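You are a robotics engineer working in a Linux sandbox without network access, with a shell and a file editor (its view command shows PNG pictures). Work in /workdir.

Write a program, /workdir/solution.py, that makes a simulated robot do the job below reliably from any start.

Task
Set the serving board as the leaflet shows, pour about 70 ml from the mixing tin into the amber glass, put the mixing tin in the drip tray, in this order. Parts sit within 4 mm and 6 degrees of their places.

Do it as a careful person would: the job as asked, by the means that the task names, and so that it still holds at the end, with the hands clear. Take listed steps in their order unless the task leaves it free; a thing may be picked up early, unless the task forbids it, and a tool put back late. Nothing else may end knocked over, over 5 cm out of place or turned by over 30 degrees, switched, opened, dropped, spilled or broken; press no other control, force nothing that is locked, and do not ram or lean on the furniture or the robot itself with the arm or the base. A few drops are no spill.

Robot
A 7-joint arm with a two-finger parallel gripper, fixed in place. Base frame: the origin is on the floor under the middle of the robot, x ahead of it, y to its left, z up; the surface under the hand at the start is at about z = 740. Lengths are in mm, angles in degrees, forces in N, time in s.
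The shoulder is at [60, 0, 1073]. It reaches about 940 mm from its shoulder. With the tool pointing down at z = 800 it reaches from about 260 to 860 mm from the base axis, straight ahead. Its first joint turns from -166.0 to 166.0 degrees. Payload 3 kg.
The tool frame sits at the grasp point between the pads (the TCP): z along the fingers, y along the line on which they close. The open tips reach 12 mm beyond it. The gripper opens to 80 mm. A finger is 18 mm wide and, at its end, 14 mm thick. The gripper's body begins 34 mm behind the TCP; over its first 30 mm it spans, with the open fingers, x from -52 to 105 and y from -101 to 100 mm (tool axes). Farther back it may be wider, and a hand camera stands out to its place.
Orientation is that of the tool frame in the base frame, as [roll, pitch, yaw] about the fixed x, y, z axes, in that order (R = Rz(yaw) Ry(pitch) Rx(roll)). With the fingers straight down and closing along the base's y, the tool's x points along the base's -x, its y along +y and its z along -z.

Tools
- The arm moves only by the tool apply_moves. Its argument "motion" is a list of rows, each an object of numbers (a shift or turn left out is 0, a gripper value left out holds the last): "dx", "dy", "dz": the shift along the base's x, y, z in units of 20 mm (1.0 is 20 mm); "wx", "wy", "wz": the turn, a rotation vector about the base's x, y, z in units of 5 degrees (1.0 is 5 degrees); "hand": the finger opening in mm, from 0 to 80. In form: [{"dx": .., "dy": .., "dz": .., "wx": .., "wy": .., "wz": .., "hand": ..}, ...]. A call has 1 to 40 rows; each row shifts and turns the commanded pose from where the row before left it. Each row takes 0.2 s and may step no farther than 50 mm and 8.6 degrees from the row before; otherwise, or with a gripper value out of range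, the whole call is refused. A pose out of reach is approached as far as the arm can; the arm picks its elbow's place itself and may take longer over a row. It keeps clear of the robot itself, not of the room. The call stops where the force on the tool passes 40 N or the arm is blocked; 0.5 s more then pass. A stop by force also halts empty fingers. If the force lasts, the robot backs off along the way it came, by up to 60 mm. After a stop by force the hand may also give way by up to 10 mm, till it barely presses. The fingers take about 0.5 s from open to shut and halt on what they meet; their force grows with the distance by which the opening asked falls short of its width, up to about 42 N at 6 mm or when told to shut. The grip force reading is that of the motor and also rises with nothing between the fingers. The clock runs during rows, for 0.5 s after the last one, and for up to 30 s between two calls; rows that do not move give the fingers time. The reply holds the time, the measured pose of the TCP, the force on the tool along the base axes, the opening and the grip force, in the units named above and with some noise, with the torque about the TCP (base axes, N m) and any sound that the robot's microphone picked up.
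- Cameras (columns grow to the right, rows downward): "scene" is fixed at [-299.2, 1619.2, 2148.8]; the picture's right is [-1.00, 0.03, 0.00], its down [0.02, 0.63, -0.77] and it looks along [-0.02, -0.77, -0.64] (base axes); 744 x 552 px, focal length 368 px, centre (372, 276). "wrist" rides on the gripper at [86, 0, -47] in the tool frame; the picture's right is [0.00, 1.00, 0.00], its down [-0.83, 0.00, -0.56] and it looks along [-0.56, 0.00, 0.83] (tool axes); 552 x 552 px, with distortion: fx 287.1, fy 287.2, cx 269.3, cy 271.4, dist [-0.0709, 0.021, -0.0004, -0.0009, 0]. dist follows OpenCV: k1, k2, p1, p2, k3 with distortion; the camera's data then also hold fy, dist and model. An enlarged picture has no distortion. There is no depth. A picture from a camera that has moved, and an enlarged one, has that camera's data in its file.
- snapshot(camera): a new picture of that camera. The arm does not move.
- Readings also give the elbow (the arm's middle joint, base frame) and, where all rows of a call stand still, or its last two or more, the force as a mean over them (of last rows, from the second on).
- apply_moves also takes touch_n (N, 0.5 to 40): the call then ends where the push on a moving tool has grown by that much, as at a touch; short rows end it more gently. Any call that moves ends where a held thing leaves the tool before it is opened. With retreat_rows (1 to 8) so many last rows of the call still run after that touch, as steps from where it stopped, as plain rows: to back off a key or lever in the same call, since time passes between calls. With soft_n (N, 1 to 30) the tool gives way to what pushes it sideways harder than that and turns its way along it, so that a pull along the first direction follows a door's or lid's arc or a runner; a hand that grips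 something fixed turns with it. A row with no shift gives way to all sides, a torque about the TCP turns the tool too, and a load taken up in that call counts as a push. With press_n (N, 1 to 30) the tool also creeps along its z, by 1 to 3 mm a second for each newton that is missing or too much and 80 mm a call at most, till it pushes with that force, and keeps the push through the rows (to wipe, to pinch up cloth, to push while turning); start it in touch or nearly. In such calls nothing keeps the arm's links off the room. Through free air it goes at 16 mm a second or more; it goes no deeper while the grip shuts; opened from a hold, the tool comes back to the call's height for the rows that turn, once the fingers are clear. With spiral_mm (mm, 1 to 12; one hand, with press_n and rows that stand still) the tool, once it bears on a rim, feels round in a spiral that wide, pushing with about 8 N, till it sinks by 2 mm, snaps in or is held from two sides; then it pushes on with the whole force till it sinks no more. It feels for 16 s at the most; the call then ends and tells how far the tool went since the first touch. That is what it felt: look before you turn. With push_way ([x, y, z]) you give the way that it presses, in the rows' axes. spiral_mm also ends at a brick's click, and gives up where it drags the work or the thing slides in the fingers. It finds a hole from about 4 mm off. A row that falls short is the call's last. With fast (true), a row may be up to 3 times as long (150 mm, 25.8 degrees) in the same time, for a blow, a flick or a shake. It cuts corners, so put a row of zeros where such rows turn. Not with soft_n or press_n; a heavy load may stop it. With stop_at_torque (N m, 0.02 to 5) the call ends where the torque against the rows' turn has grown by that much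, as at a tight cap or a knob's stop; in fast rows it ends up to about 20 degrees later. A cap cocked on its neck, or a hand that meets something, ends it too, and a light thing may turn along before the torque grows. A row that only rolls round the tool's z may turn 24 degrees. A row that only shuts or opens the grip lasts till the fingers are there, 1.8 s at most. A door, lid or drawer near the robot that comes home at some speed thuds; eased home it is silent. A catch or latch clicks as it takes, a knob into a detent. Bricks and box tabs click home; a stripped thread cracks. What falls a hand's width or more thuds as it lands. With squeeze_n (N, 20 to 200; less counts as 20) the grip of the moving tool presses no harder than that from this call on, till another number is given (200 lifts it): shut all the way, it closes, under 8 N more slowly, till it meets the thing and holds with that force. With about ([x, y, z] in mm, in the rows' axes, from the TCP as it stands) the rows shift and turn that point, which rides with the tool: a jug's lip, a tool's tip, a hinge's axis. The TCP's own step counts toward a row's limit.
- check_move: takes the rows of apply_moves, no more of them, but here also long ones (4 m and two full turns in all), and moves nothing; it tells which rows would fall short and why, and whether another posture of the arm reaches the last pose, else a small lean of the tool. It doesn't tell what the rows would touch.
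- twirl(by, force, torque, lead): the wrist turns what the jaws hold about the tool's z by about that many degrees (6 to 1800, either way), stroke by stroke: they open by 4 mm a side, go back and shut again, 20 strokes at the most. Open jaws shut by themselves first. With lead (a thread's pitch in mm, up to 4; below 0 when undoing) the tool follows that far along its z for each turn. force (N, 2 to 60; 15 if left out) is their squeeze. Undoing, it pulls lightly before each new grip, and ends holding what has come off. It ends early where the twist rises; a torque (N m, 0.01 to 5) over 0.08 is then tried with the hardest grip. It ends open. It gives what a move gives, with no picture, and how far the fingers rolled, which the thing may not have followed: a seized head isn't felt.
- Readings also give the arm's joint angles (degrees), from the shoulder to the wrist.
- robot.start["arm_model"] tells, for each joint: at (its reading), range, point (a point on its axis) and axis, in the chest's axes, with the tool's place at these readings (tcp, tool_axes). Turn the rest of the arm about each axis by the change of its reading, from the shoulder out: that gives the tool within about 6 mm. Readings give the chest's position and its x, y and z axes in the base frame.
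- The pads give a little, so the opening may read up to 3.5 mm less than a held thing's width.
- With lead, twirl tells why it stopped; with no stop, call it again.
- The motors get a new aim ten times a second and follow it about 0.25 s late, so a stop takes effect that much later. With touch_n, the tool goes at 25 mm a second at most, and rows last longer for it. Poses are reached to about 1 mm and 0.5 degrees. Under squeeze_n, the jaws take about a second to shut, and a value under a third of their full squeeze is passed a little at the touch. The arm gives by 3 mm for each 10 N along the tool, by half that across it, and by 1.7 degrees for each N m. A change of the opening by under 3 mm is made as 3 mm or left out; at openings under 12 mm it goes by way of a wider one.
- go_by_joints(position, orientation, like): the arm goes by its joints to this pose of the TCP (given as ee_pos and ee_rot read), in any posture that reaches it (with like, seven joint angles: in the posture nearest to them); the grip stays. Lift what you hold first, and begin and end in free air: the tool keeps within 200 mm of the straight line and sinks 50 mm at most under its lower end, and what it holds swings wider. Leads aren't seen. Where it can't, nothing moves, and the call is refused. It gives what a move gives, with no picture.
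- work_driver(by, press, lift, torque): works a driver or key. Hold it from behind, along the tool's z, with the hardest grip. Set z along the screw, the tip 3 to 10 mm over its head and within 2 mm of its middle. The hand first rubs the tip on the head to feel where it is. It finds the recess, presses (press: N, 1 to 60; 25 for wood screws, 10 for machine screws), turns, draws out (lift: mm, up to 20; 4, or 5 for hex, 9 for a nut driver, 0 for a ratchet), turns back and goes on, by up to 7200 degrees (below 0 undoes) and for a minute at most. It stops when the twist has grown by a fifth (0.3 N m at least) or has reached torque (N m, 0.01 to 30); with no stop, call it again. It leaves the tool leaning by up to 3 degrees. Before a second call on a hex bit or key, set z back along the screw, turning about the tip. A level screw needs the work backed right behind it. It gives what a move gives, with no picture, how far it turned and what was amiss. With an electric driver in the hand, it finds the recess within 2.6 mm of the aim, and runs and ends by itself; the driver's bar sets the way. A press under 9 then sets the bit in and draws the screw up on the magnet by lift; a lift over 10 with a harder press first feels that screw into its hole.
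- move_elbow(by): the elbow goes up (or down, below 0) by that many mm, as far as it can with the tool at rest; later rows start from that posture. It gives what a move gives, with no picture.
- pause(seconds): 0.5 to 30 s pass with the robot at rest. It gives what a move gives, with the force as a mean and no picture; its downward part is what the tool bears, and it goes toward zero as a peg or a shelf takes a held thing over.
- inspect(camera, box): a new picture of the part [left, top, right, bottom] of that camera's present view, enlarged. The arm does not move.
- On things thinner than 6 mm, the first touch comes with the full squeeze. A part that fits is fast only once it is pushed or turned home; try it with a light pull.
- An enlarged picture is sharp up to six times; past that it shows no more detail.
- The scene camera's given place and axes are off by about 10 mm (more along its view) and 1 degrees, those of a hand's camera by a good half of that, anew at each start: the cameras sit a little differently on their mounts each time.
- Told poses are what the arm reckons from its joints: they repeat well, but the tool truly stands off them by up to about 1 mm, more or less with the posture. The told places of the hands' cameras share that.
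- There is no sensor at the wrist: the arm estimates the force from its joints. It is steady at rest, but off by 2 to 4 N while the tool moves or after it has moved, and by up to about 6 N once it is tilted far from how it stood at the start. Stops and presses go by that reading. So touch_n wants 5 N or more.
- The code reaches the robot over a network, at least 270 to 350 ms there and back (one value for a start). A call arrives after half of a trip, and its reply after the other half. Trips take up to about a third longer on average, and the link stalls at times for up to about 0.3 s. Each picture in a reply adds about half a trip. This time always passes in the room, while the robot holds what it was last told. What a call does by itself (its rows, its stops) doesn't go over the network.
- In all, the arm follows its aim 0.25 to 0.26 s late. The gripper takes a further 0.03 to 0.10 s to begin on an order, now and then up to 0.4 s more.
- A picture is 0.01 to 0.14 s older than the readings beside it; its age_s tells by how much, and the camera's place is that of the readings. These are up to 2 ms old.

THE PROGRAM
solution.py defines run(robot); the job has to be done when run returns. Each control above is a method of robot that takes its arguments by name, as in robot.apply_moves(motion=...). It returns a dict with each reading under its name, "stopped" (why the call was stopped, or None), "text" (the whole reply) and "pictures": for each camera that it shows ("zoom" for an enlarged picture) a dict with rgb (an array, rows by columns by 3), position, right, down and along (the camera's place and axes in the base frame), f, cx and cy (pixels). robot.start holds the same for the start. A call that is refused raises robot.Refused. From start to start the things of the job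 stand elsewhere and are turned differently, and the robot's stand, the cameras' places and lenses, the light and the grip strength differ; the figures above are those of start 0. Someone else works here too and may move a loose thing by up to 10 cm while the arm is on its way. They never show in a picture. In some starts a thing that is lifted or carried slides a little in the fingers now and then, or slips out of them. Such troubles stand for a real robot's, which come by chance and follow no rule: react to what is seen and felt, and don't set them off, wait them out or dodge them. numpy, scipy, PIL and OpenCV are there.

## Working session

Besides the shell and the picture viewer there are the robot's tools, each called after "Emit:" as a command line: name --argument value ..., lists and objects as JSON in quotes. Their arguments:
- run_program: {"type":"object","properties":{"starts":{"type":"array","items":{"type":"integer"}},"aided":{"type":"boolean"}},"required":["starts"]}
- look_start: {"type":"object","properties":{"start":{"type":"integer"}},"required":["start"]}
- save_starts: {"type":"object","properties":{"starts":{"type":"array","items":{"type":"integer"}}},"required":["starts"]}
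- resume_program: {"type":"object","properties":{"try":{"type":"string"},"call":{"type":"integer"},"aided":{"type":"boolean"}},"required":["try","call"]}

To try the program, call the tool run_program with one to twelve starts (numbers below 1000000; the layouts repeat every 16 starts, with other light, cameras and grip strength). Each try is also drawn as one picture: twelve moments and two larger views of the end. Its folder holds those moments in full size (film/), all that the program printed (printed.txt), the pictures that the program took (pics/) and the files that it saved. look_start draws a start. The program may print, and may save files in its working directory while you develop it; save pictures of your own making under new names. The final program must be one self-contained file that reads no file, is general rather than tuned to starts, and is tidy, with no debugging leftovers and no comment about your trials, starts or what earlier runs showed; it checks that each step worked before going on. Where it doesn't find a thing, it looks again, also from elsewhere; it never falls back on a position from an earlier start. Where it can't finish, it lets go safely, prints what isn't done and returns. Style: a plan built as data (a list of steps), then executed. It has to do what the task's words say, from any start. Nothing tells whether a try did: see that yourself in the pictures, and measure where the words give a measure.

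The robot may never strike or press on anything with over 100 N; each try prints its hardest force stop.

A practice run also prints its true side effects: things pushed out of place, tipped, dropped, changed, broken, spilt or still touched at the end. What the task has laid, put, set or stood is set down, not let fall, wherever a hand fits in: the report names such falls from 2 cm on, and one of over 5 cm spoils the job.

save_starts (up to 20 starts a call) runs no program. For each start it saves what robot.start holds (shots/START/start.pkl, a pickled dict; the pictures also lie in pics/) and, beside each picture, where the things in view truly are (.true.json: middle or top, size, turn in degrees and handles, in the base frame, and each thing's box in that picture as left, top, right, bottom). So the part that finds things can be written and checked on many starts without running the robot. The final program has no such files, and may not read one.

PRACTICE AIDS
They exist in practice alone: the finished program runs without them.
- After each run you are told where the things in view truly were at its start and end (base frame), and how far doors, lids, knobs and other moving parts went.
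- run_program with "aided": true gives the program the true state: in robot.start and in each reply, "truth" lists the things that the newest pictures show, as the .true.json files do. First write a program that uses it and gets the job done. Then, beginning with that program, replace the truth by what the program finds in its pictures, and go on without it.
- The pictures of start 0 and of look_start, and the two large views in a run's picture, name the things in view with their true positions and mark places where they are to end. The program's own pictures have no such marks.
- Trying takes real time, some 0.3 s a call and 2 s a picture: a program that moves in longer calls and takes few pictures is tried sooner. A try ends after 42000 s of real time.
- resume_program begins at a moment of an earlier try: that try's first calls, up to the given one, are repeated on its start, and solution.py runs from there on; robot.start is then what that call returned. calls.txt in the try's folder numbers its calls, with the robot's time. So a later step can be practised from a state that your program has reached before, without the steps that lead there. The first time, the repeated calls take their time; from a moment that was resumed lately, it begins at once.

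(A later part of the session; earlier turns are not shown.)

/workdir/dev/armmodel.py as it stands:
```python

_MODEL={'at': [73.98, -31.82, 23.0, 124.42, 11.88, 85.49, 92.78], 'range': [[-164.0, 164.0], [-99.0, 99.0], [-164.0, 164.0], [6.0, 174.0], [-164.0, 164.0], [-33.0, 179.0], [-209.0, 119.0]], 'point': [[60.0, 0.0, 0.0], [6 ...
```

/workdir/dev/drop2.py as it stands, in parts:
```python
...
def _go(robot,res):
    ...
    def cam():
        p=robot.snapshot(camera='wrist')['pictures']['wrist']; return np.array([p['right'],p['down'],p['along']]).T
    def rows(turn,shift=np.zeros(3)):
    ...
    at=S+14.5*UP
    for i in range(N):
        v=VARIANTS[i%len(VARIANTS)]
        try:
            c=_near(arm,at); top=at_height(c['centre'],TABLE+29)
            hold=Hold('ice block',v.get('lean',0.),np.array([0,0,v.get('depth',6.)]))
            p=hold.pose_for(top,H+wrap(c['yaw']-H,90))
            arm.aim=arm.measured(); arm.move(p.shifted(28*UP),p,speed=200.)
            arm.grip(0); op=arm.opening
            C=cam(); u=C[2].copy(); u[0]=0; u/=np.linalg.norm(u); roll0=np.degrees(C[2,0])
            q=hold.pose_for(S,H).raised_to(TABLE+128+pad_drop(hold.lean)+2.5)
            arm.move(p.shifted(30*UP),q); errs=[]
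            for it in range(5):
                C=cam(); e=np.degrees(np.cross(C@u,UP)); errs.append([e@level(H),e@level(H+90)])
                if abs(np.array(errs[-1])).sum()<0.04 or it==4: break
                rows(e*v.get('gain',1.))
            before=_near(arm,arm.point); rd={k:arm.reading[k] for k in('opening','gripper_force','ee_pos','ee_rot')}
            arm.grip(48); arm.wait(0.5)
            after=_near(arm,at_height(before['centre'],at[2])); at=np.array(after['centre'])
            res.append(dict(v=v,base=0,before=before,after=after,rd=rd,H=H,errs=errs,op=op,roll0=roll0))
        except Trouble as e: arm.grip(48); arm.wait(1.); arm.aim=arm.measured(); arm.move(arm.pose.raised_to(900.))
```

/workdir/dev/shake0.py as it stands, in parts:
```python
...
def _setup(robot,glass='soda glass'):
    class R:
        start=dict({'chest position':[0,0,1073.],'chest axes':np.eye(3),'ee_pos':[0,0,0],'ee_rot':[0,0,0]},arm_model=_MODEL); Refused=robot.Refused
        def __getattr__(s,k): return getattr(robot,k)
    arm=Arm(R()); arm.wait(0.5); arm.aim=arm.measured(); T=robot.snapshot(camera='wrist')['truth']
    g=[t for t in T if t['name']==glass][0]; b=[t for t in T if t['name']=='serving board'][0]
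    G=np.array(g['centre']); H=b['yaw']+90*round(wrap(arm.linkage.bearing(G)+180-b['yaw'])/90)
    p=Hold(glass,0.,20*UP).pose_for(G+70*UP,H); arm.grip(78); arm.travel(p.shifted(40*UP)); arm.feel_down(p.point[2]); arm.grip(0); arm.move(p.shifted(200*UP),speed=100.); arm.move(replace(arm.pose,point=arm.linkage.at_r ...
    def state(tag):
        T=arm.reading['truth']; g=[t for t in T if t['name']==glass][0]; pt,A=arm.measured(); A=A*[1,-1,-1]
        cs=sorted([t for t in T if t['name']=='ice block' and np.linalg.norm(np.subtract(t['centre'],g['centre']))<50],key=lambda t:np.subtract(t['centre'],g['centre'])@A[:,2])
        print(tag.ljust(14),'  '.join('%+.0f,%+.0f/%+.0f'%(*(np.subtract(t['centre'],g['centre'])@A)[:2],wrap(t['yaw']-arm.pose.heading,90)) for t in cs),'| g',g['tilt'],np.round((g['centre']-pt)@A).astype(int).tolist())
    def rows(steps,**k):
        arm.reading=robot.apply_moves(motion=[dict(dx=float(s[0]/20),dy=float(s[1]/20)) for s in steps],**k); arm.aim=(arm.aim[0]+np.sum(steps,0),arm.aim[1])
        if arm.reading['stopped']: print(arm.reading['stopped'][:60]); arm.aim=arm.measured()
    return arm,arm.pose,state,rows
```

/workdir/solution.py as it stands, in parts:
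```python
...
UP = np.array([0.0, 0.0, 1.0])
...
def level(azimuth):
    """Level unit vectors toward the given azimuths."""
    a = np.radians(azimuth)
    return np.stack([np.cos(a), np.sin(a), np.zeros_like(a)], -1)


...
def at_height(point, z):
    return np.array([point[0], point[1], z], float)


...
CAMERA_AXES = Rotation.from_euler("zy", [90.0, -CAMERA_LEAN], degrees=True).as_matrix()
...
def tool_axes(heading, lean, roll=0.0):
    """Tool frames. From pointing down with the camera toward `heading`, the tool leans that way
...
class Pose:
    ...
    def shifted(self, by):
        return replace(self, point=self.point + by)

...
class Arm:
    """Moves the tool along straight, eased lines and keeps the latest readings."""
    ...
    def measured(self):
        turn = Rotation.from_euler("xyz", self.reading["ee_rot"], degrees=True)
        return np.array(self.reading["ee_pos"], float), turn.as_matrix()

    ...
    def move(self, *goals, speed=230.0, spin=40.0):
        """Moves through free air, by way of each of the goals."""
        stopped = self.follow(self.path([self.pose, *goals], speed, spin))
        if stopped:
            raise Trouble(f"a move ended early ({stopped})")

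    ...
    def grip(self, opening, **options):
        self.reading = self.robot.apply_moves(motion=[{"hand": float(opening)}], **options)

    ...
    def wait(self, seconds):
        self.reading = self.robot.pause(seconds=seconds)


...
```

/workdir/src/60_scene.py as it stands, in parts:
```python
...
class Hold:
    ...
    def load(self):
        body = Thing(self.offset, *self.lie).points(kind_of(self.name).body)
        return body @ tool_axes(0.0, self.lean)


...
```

```bash
cd /workdir
python - <<'E'
import pickle,glob,sys,numpy as np
for f in sorted(glob.glob(f'runs/020*/drops.pkl')):
    out=[]; L=pickle.load(open(f,'rb'))
    for r in L:
        d=np.subtract(r['after']['centre'],r['before']['centre'])[:2]; h=np.radians(r['H']); e=r['errs'][-1]
        o=np.subtract(r['before']['centre'],r['rd']['ee_pos'])
        out.append((f"[{d@[np.cos(h),np.sin(h)]:.0f},{d@[-np.sin(h),np.cos(h)]:.0f}]" if np.hypot(*d)>1.5 else '')+f"{r['op']:.1f}/{r['rd']['opening']:.1f}/{r['rd']['gripper_force']:.0f}/{o[2]:.0f}")
    print(f[5:16],' '.join(out))
E
```

```text
020_start0/ 28.1/28.1/42/-7 28.1/28.1/42/-8 28.1/28.1/42/-9 [1,2]28.1/28.1/42/-10 28.1/28.1/42/-8 28.1/28.1/42/-8 28.1/28.1/42/-10 28.1/28.1/42/-9 [-2,-0]28.1/28.1/42/-10 28.1/28.1/42/-9 28.1/28.1/42/-9 28.1/28.1/42/-8 [1,-5]28.1/28.1/42/-9 28.1/28.1/42/-9 28.1/28.1/42/-8 [-1,-4]28.1/28.1/42/-9 [2,0]28.1/28.1/42/-8 28.1/28.1/42/-8 [-12,-13]28.1/28.1/42/-8 [2,-4]28.1/28.1/42/-8 [-1,-3]28.1/28.1/42/-9 28.1/28.1/42/-8 [-10,-9]28.1/28.1/42/-9 [12,-12]28.1/28.1/42/-9 [5,-4]28.1/28.1/42/-8 28.1/28.1/42/-9 28.1/28.1/42/-8 [12,-12]28.1/28.1/42/-9 28.1/28.1/42/-8 28.1/28.1/42/-8
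020_start1/ 28.1/28.1/40/-8 28.1/28.1/40/-8 28.1/28.1/40/-8 [-0,-3]28.1/28.1/41/-9 28.1/28.1/40/-9 28.1/28.1/40/-8 28.1/28.1/40/-9 28.1/28.1/40/-8 28.1/28.1/40/-8 28.1/28.1/40/-7 28.1/28.1/40/-9 28.1/28.1/40/-9 28.1/28.1/40/-8 28.1/28.1/40/-8 28.1/28.1/40/-9 28.1/28.1/41/-8 28.1/28.1/40/-8 [-1,4]28.1/28.1/40/-8 28.1/28.1/40/-8 28.1/28.1/40/-9 28.1/28.1/40/-8 [2,-1]28.1/28.1/40/-8 [0,-2]28.1/28.1/40/-9 28.1/28.1/40/-8 [-0,-3]28.1/28.1/40/-9 28.1/28.1/40/-8 28.1/28.1/40/-9 28.1/28.1/40/-8
020_start5/ 28.5/28.5/26/-8 [9,9]28.5/28.5/26/-8 28.5/28.5/26/-8 [-8,9]28.5/28.5/26/-9 28.5/28.5/25/-9 [0,2]28.5/28.5/26/-8 [-18,-18]28.5/28.5/26/-9 28.5/28.5/26/-9 [-0,-2]28.5/28.5/26/-8 [-1,2]28.5/28.5/26/-9 28.5/28.5/26/-8 [1,3]28.5/28.5/26/-8 [-32,-1]28.5/28.5/26/-12 28.5/28.5/26/-8 28.5/28.5/26/-8 28.5/28.2/27/-12 [0,2]28.5/28.5/27/-9
020_start7/ 28.5/28.5/22/-8 28.5/28.5/22/-8 [-9,-8]28.5/28.5/22/-8 28.5/28.5/22/-9 [13,12]28.5/28.5/22/-8 [-11,1]28.5/28.5/22/-8 28.5/28.5/22/-9 [2,1]28.5/28.5/22/-8 28.5/28.5/22/-9 28.5/28.5/22/-8 [4,-0]28.5/28.5/22/-8 [-1,-2]28.5/28.5/22/-9 28.5/28.5/22/-8 28.5/28.5/21/-9 28.5/28.5/22/-10 28.5/28.5/22/-9 [2,1]28.5/28.5/22/-8 [9,-9]28.5/28.5/22/-9 28.5/28.5/22/-10 [1,-5]28.5/28.5/22/-10 28.5/28.5/22/-9 28.5/28.5/22/-9 28.5/28.5/22/-10 28.5/28.5/22/-8 28.5/28.5/22/-9 28.5/28.5/22/-10 28.5/28.5/22/-10 [2,-1]28.5/28.5/22/-9 28.5/28.5/22/-9 28.5/28.5/22/-10
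```

```bash
cd /workdir; cat src/*.py > solution.py; cat >> solution.py <<'E'

def run(robot):
    arm=Arm(robot); K=arm.linkage
    def cam():
        p=robot.inspect(camera='wrist',box=[230,230,322,322])['pictures']['zoom']; return np.array([p['right'],p['down'],p['along']]).T
    def go(turns,shifts):
        arm.reading=robot.apply_moves(motion=[dict(zip(("dx","dy","dz","wx","wy","wz"),np.r_[s/20,t/5].tolist())) for t,s in zip(turns,shifts)])
    u=(UP@tool_axes(0.,10.))@CAMERA_AXES
    for mode in ('none',(1.5,0,1),(3,0,1),(3,0,3),(2,10,2),(0,15,1)):
        for b,r,t in ((30,560,170),(60,650,-60),(10,600,120)):
            P=Pose(at_height(K.shoulder+r*level(b),1000.),b+t,10.); arm.aim=arm.measured(); arm.move(P.shifted(30*UP),P); out=[]
            for it in range(1 if mode=='none' else 5):
                e=np.degrees(np.cross(cam()@u,UP)); d=(P.point-arm.point); out.append('%d,%d(%.1f)'%(100*e@level(P.heading),100*e@level(P.heading+90),np.hypot(*d[:2])))
                if mode=='none': print(arm.reading['ee_rot']); break
                a,l,n=mode; w=a*(level(P.heading)+level(P.heading+90)); s=l*UP
                back=np.diff(np.sin(np.linspace(0,np.pi/2,n+1)))
                go([w+e,0*w]+[-w*k for k in back],[s+d*[1,1,0],0*s]+[-s*k for k in back])
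            print(mode,' '.join(out))
E
python -m py_compile solution.py
```

```text
(no output)
```

Emit:
run_program --starts '[0,7]'

```text
start 0: the program ran to its end; ended at 305 s after 177 calls; force stops 0; side effects: none; picture: runs/023_start0/film.png
truly, at the start (base frame, mm): serving board middle [634.0, 179.0, 752.0], turned -86.0 degrees; amber glass middle [755.0, 392.0, 810.0], turned -177.0 degrees; soda glass middle [752.0, 201.0, 810.0], turned -73.0 degrees; ice block middle [478.0, 461.0, 758.0], turned -104.0 degrees; ice block middle [463.0, 403.0, 758.0], turned -104.0 degrees; ice block middle [536.0, 447.0, 758.0], turned -104.0 degrees; ice block middle [522.0, 389.0, 758.0], turned -104.0 degrees; ice block middle [594.0, 433.0, 758.0], turned -104.0 degrees; ice block middle [580.0, 374.0, 758.0], turned -104.0 degrees; cone strainer middle [482.0, -71.0, 758.0], turned 7.0 degrees; garnish lime middle [449.0, 139.0, 752.0], turned 168.0 degrees; mixing tin middle [564.0, -85.0, 803.0], turned 4.0 degrees; serve drips top [797.0, 37.0, 744.0], turned 173.0 degrees
truly, at the end (base frame, mm): serving board middle [634.0, 179.0, 752.0], turned -86.0 degrees; amber glass middle [755.0, 392.0, 810.0], turned -177.0 degrees; soda glass middle [752.0, 201.0, 810.0], turned -73.0 degrees; ice block middle [478.0, 461.0, 758.0], turned -104.0 degrees; ice block middle [463.0, 403.0, 758.0], turned -104.0 degrees; ice block middle [536.0, 447.0, 758.0], turned -104.0 degrees; ice block middle [522.0, 389.0, 758.0], turned -104.0 degrees; ice block middle [594.0, 433.0, 758.0], turned -104.0 degrees; ice block middle [580.0, 374.0, 758.0], turned -104.0 degrees; cone strainer middle [482.0, -71.0, 758.0], turned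 7.0 degrees; garnish lime middle [449.0, 139.0, 752.0], turned 168.0 degrees; mixing tin middle [564.0, -85.0, 803.0], turned 4.0 degrees; serve drips top [797.0, 37.0, 744.0], turned 173.0 degrees; drip tray middle [797.0, 37.0, 746.0], turned 173.0 degrees; strainer rest middle [472.0, -7.0, 760.0], turned -67.0 degrees; bitters box middle [595.0, -155.0, 756.0], turned -90.0 degrees
[179.9, -10.1, -160.1]
none 5,0(0.5)
[-180.0, -9.9, 0.0]
none 5,-4(0.9)
[-179.9, -10.0, 130.1]
none -13,-16(0.6)
(1.5, 0, 1) -4,-6(0.3) 2,-29(0.0) -26,27(0.9) 8,-18(0.8) 19,9(0.1)
(1.5, 0, 1) 5,36(0.1) -16,6(0.2) 12,-14(0.5) -8,14(0.3) -4,-11(0.3)
(1.5, 0, 1) 2,1(0.3) -17,-27(0.1) 18,12(0.2) 3,0(0.6) -12,-14(0.7)
(3, 0, 1) -34,0(0.4) 31,-7(0.3) -10,4(0.3) -5,14(0.1) 17,-4(0.3)
(3, 0, 1) 7,20(0.5) -11,0(0.1) 0,12(0.7) -17,-8(0.3) 9,-9(0.6)
(3, 0, 1) 12,-11(0.6) 3,8(0.5) -6,4(1.2) 0,-26(1.0) 14,-3(0.5)
(3, 0, 3) 1,-15(0.2) 18,28(0.8) -11,-23(0.3) 5,-3(0.4) 1,-4(0.4)
(3, 0, 3) 23,-6(0.2) 8,-6(0.6) -26,-16(0.8) 6,-4(0.6) 5,5(0.2)
(3, 0, 3) 0,-10(0.6) 13,-2(0.1) -8,-21(0.3) 16,7(0.3) -21,-16(0.3)
(2, 10, 2) -28,-30(0.6) 12,9(1.1) -21,-22(0.4) 31,3(0.3) -14,28(0.7)
(2, 10, 2) 14,6(0.9) -26,-9(0.4) 0,26(0.2) 10,-12(0.5) -19,-3(0.4)
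(2, 10, 2) -4,19(0.7) -19,4(0.2) 1,-13(0.2) 10,-8(0.5) 16,29(0.5)
(0, 15, 1) -13,-6(0.6) -14,-4(0.3) 32,-6(0.9) -13,10(0.8) -14,10(0.5)
(0, 15, 1) 26,8(0.6) -23,10(0.2) 14,-34(0.1) -36,17(0.4) 14,16(0.4)
(0, 15, 1) -25,17(0.6) 10,-15(0.6) 12,-17(0.6) -25,14(0.9) 8,-14(0.6)

start 7: the program ran to its end; ended at 286 s after 177 calls; force stops 0; side effects: none; picture: runs/023_start7/film.png
truly, at the start (base frame, mm): serving board middle [307.0, 477.0, 752.0], turned -45.0 degrees; amber glass middle [358.0, 640.0, 810.0], turned 65.0 degrees; soda glass middle [209.0, 409.0, 810.0], turned -72.0 degrees; ice block middle [71.0, 580.0, 758.0], turned -45.0 degrees; ice block middle [113.0, 537.0, 758.0], turned -45.0 degrees; ice block middle [113.0, 622.0, 758.0], turned -45.0 degrees; ice block middle [156.0, 580.0, 758.0], turned -45.0 degrees; ice block middle [156.0, 665.0, 758.0], turned -45.0 degrees; ice block middle [198.0, 622.0, 758.0], turned -45.0 degrees; cone strainer middle [604.0, 387.0, 762.0], turned -120.0 degrees; garnish lime middle [402.0, 527.0, 752.0], turned -49.0 degrees; mixing tin middle [495.0, 304.0, 803.0], turned -42.0 degrees; serve drips top [595.0, 419.0, 744.0], turned 140.0 degrees
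truly, at the end (base frame, mm): serving board middle [307.0, 477.0, 752.0], turned -45.0 degrees; amber glass middle [358.0, 640.0, 810.0], turned 65.0 degrees; soda glass middle [209.0, 409.0, 810.0], turned -72.0 degrees; ice block middle [71.0, 580.0, 758.0], turned -45.0 degrees; ice block middle [113.0, 537.0, 758.0], turned -45.0 degrees; ice block middle [113.0, 622.0, 758.0], turned -45.0 degrees; ice block middle [156.0, 580.0, 758.0], turned -45.0 degrees; ice block middle [156.0, 665.0, 758.0], turned -45.0 degrees; ice block middle [198.0, 622.0, 758.0], turned -45.0 degrees; cone strainer middle [604.0, 387.0, 762.0], turned -120.0 degrees; garnish lime middle [402.0, 527.0, 752.0], turned -49.0 degrees; mixing tin middle [495.0, 304.0, 803.0], turned -42.0 degrees; serve drips top [595.0, 419.0, 744.0], turned 140.0 degrees; shipping label middle [692.0, 267.0, 815.0], turned -45.0 degrees; dried rosemary box middle [620.0, 151.0, 753.0], turned -45.0 degrees; cane sugar box middle [547.0, 69.0, 755.0], turned -45.0 degrees
[180.0, -10.0, -160.2]
none -1,-3(0.2)
[179.8, -9.9, -0.1]
none 12,-8(0.4)
[-179.8, -10.3, 130.1]
none -19,28(1.2)
(1.5, 0, 1) -16,-27(0.7) 32,0(0.6) -14,11(0.9) 25,-12(1.0) -26,3(0.9)
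(1.5, 0, 1) 11,3(1.3) -11,-11(0.8) 17,3(0.9) -27,7(0.6) -1,-31(0.8)
(1.5, 0, 1) 13,9(0.9) -23,-27(0.5) 7,5(0.3) -5,14(0.0) -5,-18(0.5)
(3, 0, 1) 34,6(1.2) -21,-1(0.7) -12,1(0.9) -1,13(0.8) -1,-6(0.1)
(3, 0, 1) 15,-5(0.4) -27,-14(0.3) -3,11(1.0) 17,0(0.8) -21,14(0.7)
(3, 0, 1) 22,-2(0.4) -26,-21(0.4) 4,-1(0.8) -1,8(0.3) 44,8(0.5)
(3, 0, 3) 35,6(0.2) -26,6(0.4) 12,-25(0.3) 10,-2(0.5) -32,16(0.6)
(3, 0, 3) -2,12(0.5) -5,9(0.6) -35,-6(0.3) 15,0(0.6) 11,7(0.9)
(3, 0, 3) 4,15(0.7) -13,-34(0.3) 13,13(0.6) -17,-27(0.4) 21,42(0.6)
(2, 10, 2) 32,30(0.9) -32,-9(0.6) 6,2(0.2) -3,9(0.2) -10,-31(0.4)
(2, 10, 2) 17,3(0.1) -6,23(0.6) 1,-19(0.4) -32,8(0.4) 42,1(0.4)
(2, 10, 2) 50,8(0.9) -22,-9(0.4) 11,-25(1.1) -9,37(0.0) -14,-46(0.5)
(0, 15, 1) -7,0(0.3) -7,-1(0.3) -7,0(0.4) 42,11(0.7) -5,-1(0.4)
(0, 15, 1) -13,29(0.5) 14,-9(0.2) 14,-9(0.2) -28,-3(0.8) -28,-2(0.5)
(0, 15, 1) 2,2(0.6) 2,2(0.5) 3,0(0.3) 4,0(0.4) 3,0(0.7)
```

```bash
cd /workdir
python - <<'E'
s=open('dev/drop2.py').read()
a=s.index("            for it in range(5):"); b=s.index("            before=")
s=s[:a]+"""            wig=1.5*(level(H)+level(H+90)); ut=np.array([np.sin(np.radians(hold.lean)),0,-np.cos(np.radians(hold.lean))]); ut=CAMERA_AXES@u
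            for it in range(40):
                e=np.degrees(np.cross(arm.measured()[1]@ut,UP))
                if max(abs(e@level(H)),abs(e@level(H+90)))<0.11:
                    e=np.degrees(np.cross(cam()@u,UP)); errs.append([e@level(H),e@level(H+90)])
                    if abs(np.array(errs[-1])).sum()<0.08: break
                arm.reading=robot.apply_moves(motion=[dict(zip(("wx","wy","wz"),(t/5).tolist())) for t in (wig+0.3*e,-wig)])
            else: errs.append([9,9])
"""+s[b:]
s=s.replace("arm.grip(0); op","arm.grip(0,squeeze_n=v.get('sq',200)); op").replace("errs=errs,","errs=errs,it=it,")
s=s.replace("            arm.grip(48); arm.wait(0.5)\n","""            if v.get('slow'): arm.reading=robot.apply_moves(motion=[{'hand':float(h)} for h in (23,26,29.3,33,40,48)])
            else: arm.grip(48)
""")
s=s.replace("p=robot.snapshot(camera='wrist')['pictures']['wrist']","p=robot.inspect(camera='wrist',box=[130,130,420,552])['pictures']['zoom']")
s=s.replace("        except Trouble as e: arm.grip(48)","        except Trouble as e: arm.grip(48)")
open('dev/drop2.py','w').write(s)
E
cat src/*.py dev/drop2.py > solution.py; cat >> solution.py <<'E'
N=100
VARIANTS=[dict(depth=6.),dict(depth=11.5),dict(depth=11.5,sq=20),dict(depth=6.,sq=20,slow=1)]
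E
python -m py_compile solution.py
```

```text
(no output)
```

Emit:
run_program --starts '[0,16,7,23]' --aided true

```text
start 0: the program ran to its end; ended at 2978 s after 2383 calls; force stops 0; side effects: none; picture: runs/024_start0/film.png
truly, at the start (base frame, mm): serving board middle [634.0, 179.0, 752.0], turned -86.0 degrees; amber glass middle [755.0, 392.0, 810.0], turned -177.0 degrees; soda glass middle [752.0, 201.0, 810.0], turned -73.0 degrees; ice block middle [478.0, 461.0, 758.0], turned -104.0 degrees; ice block middle [463.0, 403.0, 758.0], turned -104.0 degrees; ice block middle [536.0, 447.0, 758.0], turned -104.0 degrees; ice block middle [522.0, 389.0, 758.0], turned -104.0 degrees; ice block middle [594.0, 433.0, 758.0], turned -104.0 degrees; ice block middle [580.0, 374.0, 758.0], turned -104.0 degrees; cone strainer middle [482.0, -71.0, 758.0], turned 7.0 degrees; garnish lime middle [449.0, 139.0, 752.0], turned 168.0 degrees; mixing tin middle [564.0, -85.0, 803.0], turned 4.0 degrees; serve drips top [797.0, 37.0, 744.0], turned 173.0 degrees
truly, at the end (base frame, mm): serving board middle [634.0, 179.0, 752.0], turned -86.0 degrees; amber glass middle [755.0, 392.0, 810.0], turned -177.0 degrees; soda glass middle [752.0, 201.0, 810.0], turned -73.0 degrees; ice block middle [478.0, 461.0, 758.0], turned -104.0 degrees; ice block middle [487.0, 246.0, 754.0], turned -160.0 degrees; ice block middle [536.0, 447.0, 758.0], turned -104.0 degrees; ice block middle [522.0, 389.0, 758.0], turned -104.0 degrees; ice block middle [594.0, 433.0, 758.0], turned -104.0 degrees; ice block middle [580.0, 374.0, 758.0], turned -104.0 degrees; cone strainer middle [482.0, -71.0, 758.0], turned 7.0 degrees; garnish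 lime middle [449.0, 139.0, 752.0], turned 168.0 degrees; serve drips top [797.0, 37.0, 744.0], turned 173.0 degrees; ice tray middle [529.0, 418.0, 744.0], turned -104.0 degrees; strainer rest middle [472.0, -7.0, 760.0], turned -67.0 degrees; drip tray middle [797.0, 37.0, 746.0], turned 173.0 degrees; whiskey stones box middle [485.0, -155.0, 753.0], turned -90.0 degrees
100

start 16: the program ran to its end; ended at 2533 s after 2109 calls; force stops 0; side effects: none; picture: runs/024_start16/film.png
truly, at the start (base frame, mm): serving board middle [634.0, 179.0, 752.0], turned -86.0 degrees; amber glass middle [755.0, 392.0, 810.0], turned -177.0 degrees; soda glass middle [752.0, 201.0, 810.0], turned -73.0 degrees; ice block middle [478.0, 461.0, 758.0], turned -104.0 degrees; ice block middle [463.0, 403.0, 758.0], turned -104.0 degrees; ice block middle [536.0, 447.0, 758.0], turned -104.0 degrees; ice block middle [522.0, 389.0, 758.0], turned -104.0 degrees; ice block middle [594.0, 433.0, 758.0], turned -104.0 degrees; ice block middle [580.0, 374.0, 758.0], turned -104.0 degrees; cone strainer middle [483.0, -71.0, 758.0], turned 7.0 degrees; garnish lime middle [449.0, 139.0, 752.0], turned 168.0 degrees; mixing tin middle [564.0, -85.0, 803.0], turned 4.0 degrees; serve drips top [797.0, 37.0, 744.0], turned 173.0 degrees
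truly, at the end (base frame, mm): serving board middle [634.0, 179.0, 752.0], turned -86.0 degrees; amber glass middle [755.0, 392.0, 810.0], turned -177.0 degrees; soda glass middle [752.0, 201.0, 810.0], turned -73.0 degrees; ice block middle [487.0, 247.0, 754.0], turned -160.0 degrees; ice block middle [463.0, 403.0, 758.0], turned -104.0 degrees; ice block middle [536.0, 447.0, 758.0], turned -104.0 degrees; ice block middle [522.0, 389.0, 758.0], turned -104.0 degrees; ice block middle [594.0, 433.0, 758.0], turned -104.0 degrees; ice block middle [580.0, 374.0, 758.0], turned -104.0 degrees; cone strainer middle [483.0, -71.0, 758.0], turned 7.0 degrees; garnish lime middle [449.0, 139.0, 752.0], turned 168.0 degrees; mixing tin middle [564.0, -85.0, 803.0], turned 4.0 degrees; serve drips top [797.0, 37.0, 744.0], turned 173.0 degrees; ice tray middle [529.0, 418.0, 744.0], turned -104.0 degrees; strainer rest middle [472.0, -7.0, 760.0], turned -67.0 degrees; drip tray middle [797.0, 37.0, 746.0], turned 173.0 degrees
100

start 7: the program ran to its end; ended at 2184 s after 1854 calls; force stops 0; side effects: none; picture: runs/024_start7/film.png
truly, at the start (base frame, mm): serving board middle [307.0, 477.0, 752.0], turned -45.0 degrees; amber glass middle [358.0, 640.0, 810.0], turned 65.0 degrees; soda glass middle [209.0, 409.0, 810.0], turned -72.0 degrees; ice block middle [71.0, 580.0, 758.0], turned -45.0 degrees; ice block middle [113.0, 537.0, 758.0], turned -45.0 degrees; ice block middle [113.0, 622.0, 758.0], turned -45.0 degrees; ice block middle [156.0, 580.0, 758.0], turned -45.0 degrees; ice block middle [156.0, 665.0, 758.0], turned -45.0 degrees; ice block middle [198.0, 622.0, 758.0], turned -45.0 degrees; cone strainer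 middle [604.0, 387.0, 762.0], turned -120.0 degrees; garnish lime middle [402.0, 527.0, 752.0], turned -49.0 degrees; mixing tin middle [495.0, 304.0, 803.0], turned -42.0 degrees; serve drips top [595.0, 419.0, 744.0], turned 140.0 degrees
truly, at the end (base frame, mm): serving board middle [307.0, 477.0, 752.0], turned -45.0 degrees; amber glass middle [358.0, 640.0, 810.0], turned 65.0 degrees; soda glass middle [209.0, 409.0, 810.0], turned -72.0 degrees; ice block middle [71.0, 580.0, 758.0], turned -45.0 degrees; ice block middle [113.0, 537.0, 758.0], turned -45.0 degrees; ice block middle [113.0, 622.0, 758.0], turned -45.0 degrees; ice block middle [156.0, 580.0, 758.0], turned -45.0 degrees; ice block middle [302.0, 294.0, 754.0], turned -49.0 degrees; ice block middle [198.0, 622.0, 758.0], turned -45.0 degrees; cone strainer middle [604.0, 387.0, 762.0], turned -120.0 degrees; garnish lime middle [402.0, 527.0, 752.0], turned -49.0 degrees; mixing tin middle [495.0, 304.0, 803.0], turned -42.0 degrees; serve drips top [595.0, 419.0, 744.0], turned 140.0 degrees; strainer rest middle [382.0, 240.0, 760.0], turned -45.0 degrees; whiskey stones box middle [488.0, 127.0, 753.0], turned -45.0 degrees; bitters box middle [566.0, 205.0, 756.0], turned -45.0 degrees
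100

start 23: the program ran to its end; ended at 2156 s after 1687 calls; force stops 0; side effects: none; picture: runs/024_start23/film.png
truly, at the start (base frame, mm): serving board middle [307.0, 477.0, 752.0], turned -45.0 degrees; amber glass middle [358.0, 641.0, 810.0], turned 65.0 degrees; soda glass middle [209.0, 409.0, 810.0], turned -72.0 degrees; ice block middle [70.0, 580.0, 758.0], turned -45.0 degrees; ice block middle [113.0, 537.0, 758.0], turned -45.0 degrees; ice block middle [113.0, 622.0, 758.0], turned -45.0 degrees; ice block middle [155.0, 580.0, 758.0], turned -45.0 degrees; ice block middle [155.0, 665.0, 758.0], turned -45.0 degrees; ice block middle [198.0, 622.0, 758.0], turned -45.0 degrees; cone strainer middle [603.0, 387.0, 762.0], turned -120.0 degrees; garnish lime middle [402.0, 527.0, 752.0], turned -49.0 degrees; mixing tin middle [494.0, 304.0, 803.0], turned -42.0 degrees; serve drips top [594.0, 419.0, 744.0], turned 140.0 degrees
truly, at the end (base frame, mm): serving board middle [307.0, 477.0, 752.0], turned -45.0 degrees; amber glass middle [358.0, 641.0, 810.0], turned 65.0 degrees; soda glass middle [208.0, 410.0, 810.0], turned -72.0 degrees; ice block middle [70.0, 580.0, 758.0], turned -45.0 degrees; ice block middle [113.0, 537.0, 758.0], turned -45.0 degrees; ice block middle [302.0, 296.0, 754.0], turned -49.0 degrees; ice block middle [155.0, 580.0, 758.0], turned -45.0 degrees; ice block middle [155.0, 665.0, 758.0], turned -45.0 degrees; ice block middle [198.0, 622.0, 758.0], turned -45.0 degrees; cone strainer middle [603.0, 387.0, 762.0], turned -120.0 degrees; garnish lime middle [402.0, 527.0, 752.0], turned -49.0 degrees; mixing tin middle [494.0, 304.0, 803.0], turned -42.0 degrees; serve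 drips top [594.0, 419.0, 744.0], turned 140.0 degrees; strainer rest middle [382.0, 241.0, 760.0], turned -45.0 degrees; whiskey stones box middle [488.0, 127.0, 753.0], turned -45.0 degrees; bitters box middle [566.0, 205.0, 756.0], turned -45.0 degrees
95
```

```bash
cd /workdir; cat > dev/dropshow2.py <<'E'
import pickle,glob,sys,numpy as np,collections
for f in sorted(glob.glob(f'runs/{sys.argv[1]}*/drops.pkl')):
    L=pickle.load(open(f,'rb')); G=collections.defaultdict(list); N=collections.Counter()
    print(f[5:17],len(L),'wiggles',np.mean([r['it'] for r in L]).round(1),'F',L[0]['rd']['gripper_force'])
    for r in L:
        d=np.subtract(r['after']['centre'],r['before']['centre'])[:2]; h=np.radians(r['H']); e=r['errs'][-1]; k=str(r['v']); N[k]+=1
        sl=r['before']['centre'][2]-r['rd']['ee_pos'][2]+14.5-r['v']['depth']
        G[k]+= [f"[{d@[np.cos(h),np.sin(h)]:.0f},{d@[-np.sin(h),np.cos(h)]:.0f}]{e[0]*100:.0f},{e[1]*100:.0f}"+('s' if sl<-2.6 else '')] if np.hypot(*d)>1.5 else []
    for k in N: print('   ',k.replace("'",''),N[k],' '.join(G[k]))
E
python dev/dropshow2.py 024
```

```text
024_start0/d 100 wiggles 13.5 F 41.4
    {depth: 6.0} 25 [-0,-15]-2,1 [2,2]-0,-4 [-0,-18]-7,0 [2,2]1,-5
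    {depth: 11.5} 25 [0,3]-5,-0 [-1,-10]1,-4 [4,-1]-4,1
    {depth: 11.5, sq: 20} 25 [-10,1]-7,-0 [1,2]900,900 [0,-12]1,5 [2,2]-4,0 [-0,2]-1,-5
    {depth: 6.0, sq: 20, slow: 1} 25 [1,2]-5,2
024_start16/ 100 wiggles 11.4 F 39.3
    {depth: 6.0} 25 [-1,-2]900,900 [-2,2]3,2 [-3,-1]900,900
    {depth: 11.5} 25 [-13,-13]3,-4 [1,-16]-3,-2 [-0,2]-3,4 [-0,-16]-6,1 [-0,2]6,1 [-2,-0]-7,1 [-0,2]1,4
    {depth: 11.5, sq: 20} 25 [-0,2]1,1
    {depth: 6.0, sq: 20, slow: 1} 25 [-0,-9]900,900 [2,0]-7,-0
024_start23/ 95 wiggles 8.3 F 38.1
    {depth: 6.0} 25 [9,-14]3,3 [2,1]900,900 [1,-2]-5,2
    {depth: 11.5} 22 [0,-11]-3,2 [2,-1]-5,-1 [2,1]-5,-1 [1,-2]-1,-2 [1,2]-4,-2 [-7,-19]5,-2 [-3,16]-2,-2
    {depth: 11.5, sq: 20} 23 [-0,3]3,-5 [0,-11]-1,-5 [1,2]-1,-5 [12,0]-4,3 [0,-12]-2,-3 [-0,3]-2,-1
    {depth: 6.0, sq: 20, slow: 1} 25 [0,-11]-2,0 [-9,-9]0,-6
024_start7/d 100 wiggles 8.9 F 22.1
    {depth: 6.0} 25 [2,-1]1,6 [1,-2]4,1 [9,0]-2,1 [5,-22]1,5 [3,-5]1,3 [1,2]1,-0
    {depth: 11.5} 25 [1,-2]-1,-4 [9,-9]3,-5 [2,1]2,2 [1,-2]-2,4
    {depth: 11.5, sq: 20} 25 [-0,11]1,-6 [0,-4]-2,-3 [12,-13]0,-3 [2,-1]0,-1
    {depth: 6.0, sq: 20, slow: 1} 25 [-1,-2]2,-1 [8,-9]-1,-2 [4,-0]-1,5
```

```bash
cd /workdir
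sed -i "s/^    def state(tag):/    robot.snapshot(camera='wrist'); arm.wait(0.5)\n    def state(tag):/" dev/shake0.py
python - <<'E'
s=open('/workdir/dev/shake0.py').read()
s=s.replace("""    return arm,arm.pose,state,rows""","""    P=arm.pose; X,Y=level(P.heading),level(P.heading+90)
    def tilt(a,wait=0.5):
        arm.aim=arm.measured(); arm.move(replace(P,lean=a),spin=20.); arm.wait(wait); state(f'tilt {a}')
    def jerk(D,v,tw=0.,**k):
        r=np.array([.2,.4,.6,.8,1]); arm.aim=arm.measured(); arm.move(replace(P.shifted(-1.5*D*v),heading=P.heading-1.5*tw),speed=100.)
        arm.reading=robot.apply_moves(motion=[dict(dx=float(D[0]*v*s/20),dy=float(D[1]*v*s/20),wz=float(tw*s/5)) for s in r],**k); arm.aim=arm.measured()
        state(f'jerk {D@X:.0f},{D@Y:.0f} {v} {tw:.0f}')
    return arm,P,state,tilt,jerk,X,Y""")
open('/workdir/dev/shake0.py','w').write(s)
E
cat src/*.py dev/armmodel.py dev/shake0.py > solution.py; cat >> solution.py <<'E'
def _go(robot):
    arm,P,state,tilt,jerk,X,Y=_setup(robot); state('start')
    for v in (30,34,38,42):
        jerk(X,v); jerk(-X,v)
    jerk(Y,36); jerk(-Y,36)
    for tw in (8,-8):
        jerk(X,38,tw); jerk(-X,38,tw)
    for tw in (20,-20):
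        jerk(X,38,tw,fast=True); jerk(-X,38,tw,fast=True)
    for a in (6,7,8,10,15,25,35,0): tilt(a)
    jerk(X,42); jerk(X,34)
E
python -m py_compile solution.py
```

```text
(no output)
```

Emit:
resume_program --try "017_start21" --call 219 --aided true

```text
start 21: the program ran to its end; ended at 539 s after 67 calls; force stops 0; side effects: serve clear is still touched; picture: runs/025_start21/film.png
truly, at the start (base frame, mm): serving board middle [263.0, 641.0, 752.0], turned -42.0 degrees; amber glass middle [361.0, 737.0, 810.0], turned 19.0 degrees; soda glass middle [181.0, 568.0, 810.0], turned 33.0 degrees; ice block middle [21.0, 766.0, 758.0], turned -51.0 degrees; ice block middle [59.0, 719.0, 758.0], turned -51.0 degrees; ice block middle [68.0, 803.0, 758.0], turned -51.0 degrees; ice block middle [106.0, 757.0, 758.0], turned -51.0 degrees; ice block middle [115.0, 841.0, 758.0], turned -51.0 degrees; ice block middle [152.0, 794.0, 758.0], turned -51.0 degrees; cone strainer middle [449.0, 425.0, 762.0], turned -78.0 degrees; garnish lime middle [257.0, 479.0, 752.0], turned -52.0 degrees; mixing tin middle [440.0, 550.0, 803.0], turned 73.0 degrees; serve drips top [519.0, 648.0, 744.0], turned -45.0 degrees
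truly, at the end (base frame, mm): serving board middle [263.0, 641.0, 752.0], turned -42.0 degrees; amber glass middle [285.0, 634.0, 822.0], turned 127.0 degrees; soda glass middle [137.0, 489.0, 1021.0], turned 125.0 degrees; ice block middle [134.0, 490.0, 978.0], turned 57.0 degrees; ice block middle [137.0, 489.0, 1007.0], turned 46.0 degrees; ice block middle [152.0, 794.0, 758.0], turned -51.0 degrees; cone strainer middle [449.0, 425.0, 762.0], turned -78.0 degrees; garnish lime middle [257.0, 479.0, 752.0], turned -52.0 degrees; mixing tin middle [440.0, 550.0, 803.0], turned 73.0 degrees; serve drips top [519.0, 648.0, 744.0], turned -45.0 degrees; strainer rest middle [346.0, 417.0, 760.0], turned -45.0 degrees; ice tray middle [87.0, 780.0, 744.0], turned -51.0 degrees
start          +1,-2/+10  -1,+2/-1 | g 0 [1, 0, -51]
jerk 1,0 30 0  +3,-2/+10  +2,+1/-1 | g 0 [0, 1, -50]
jerk -1,-0 30 0 +3,-2/+10  +1,+1/-1 | g 1 [0, 0, -51]
jerk 1,0 34 0  +4,-3/+10  +3,-0/-1 | g 1 [1, 0, -51]
jerk -1,-0 34 0 +1,-2/+11  +0,-0/-1 | g 1 [0, 0, -50]
jerk 1,0 38 0  +7,-3/+10  +7,-0/-2 | g 0 [0, 0, -51]
jerk -1,-0 38 0 +0,-3/+10  -1,-1/-2 | g 0 [1, 0, -51]
jerk 1,0 42 0  +6,-2/+10  +7,-0/-2 | g 1 [1, 0, -50]
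jerk -1,-0 42 0 -4,-3/+9  -2,-1/-2 | g 0 [0, 1, -51]
jerk 0,1 36 0  -3,+0/+10  -2,+2/-2 | g 0 [0, 0, -50]
jerk -0,-1 36 0 -3,-6/+9  -2,-3/-2 | g 0 [0, 1, -51]
jerk 1,0 38 8  +3,-7/+9  +5,-4/-3 | g 1 [0, 0, -50]
jerk -1,-0 38 8 -3,-5/+9  -4,-2/-2 | g 0 [1, 0, -50]
jerk 1,0 38 -8 -1,-5/+10  -3,-2/-2 | g 0 [0, 0, -50]
jerk -1,-0 38 -8 -4,-5/+9  -7,-3/-2 | g 1 [0, 1, -50]
jerk 1,0 38 20 -3,-7/+9  -4,-3/-2 | g 0 [1, 1, -50]
jerk -1,-0 38 20 -5,-4/+9  -8,-1/-2 | g 0 [1, 0, -51]
jerk 1,0 38 -20 -0,-1/+10  -2,+2/-2 | g 1 [0, 1, -51]
jerk -1,-0 38 -20 -6,-3/+8  -8,-1/-3 | g 1 [1, 0, -51]
tilt 6         -5,-4/+8  -7,-1/-3 | g 6 [0, 0, -50]
tilt 7         -5,-3/+9  -8,-1/-3 | g 7 [1, 0, -50]
tilt 8         -5,-4/+9  -7,-2/-3 | g 8 [0, 1, -51]
tilt 10        -5,-4/+9  -8,-0/-3 | g 10 [0, 0, -51]
tilt 15        -5,-4/+9  -8,-1/-3 | g 15 [0, 1, -50]
tilt 25        -6,-4/+10  -8,+0/-3 | g 25 [1, 0, -51]
tilt 35        -6,-2/+11  -8,-0/-3 | g 35 [0, 0, -51]
tilt 0         -7,-2/+9  -8,+0/-2 | g 0 [1, 0, -50]
jerk 1,0 42 0  -1,-3/+10  -2,-1/-2 | g 0 [0, 1, -50]
jerk 1,0 34 0  +2,-2/+9  -0,+0/-2 | g 0 [1, 0, -51]
```

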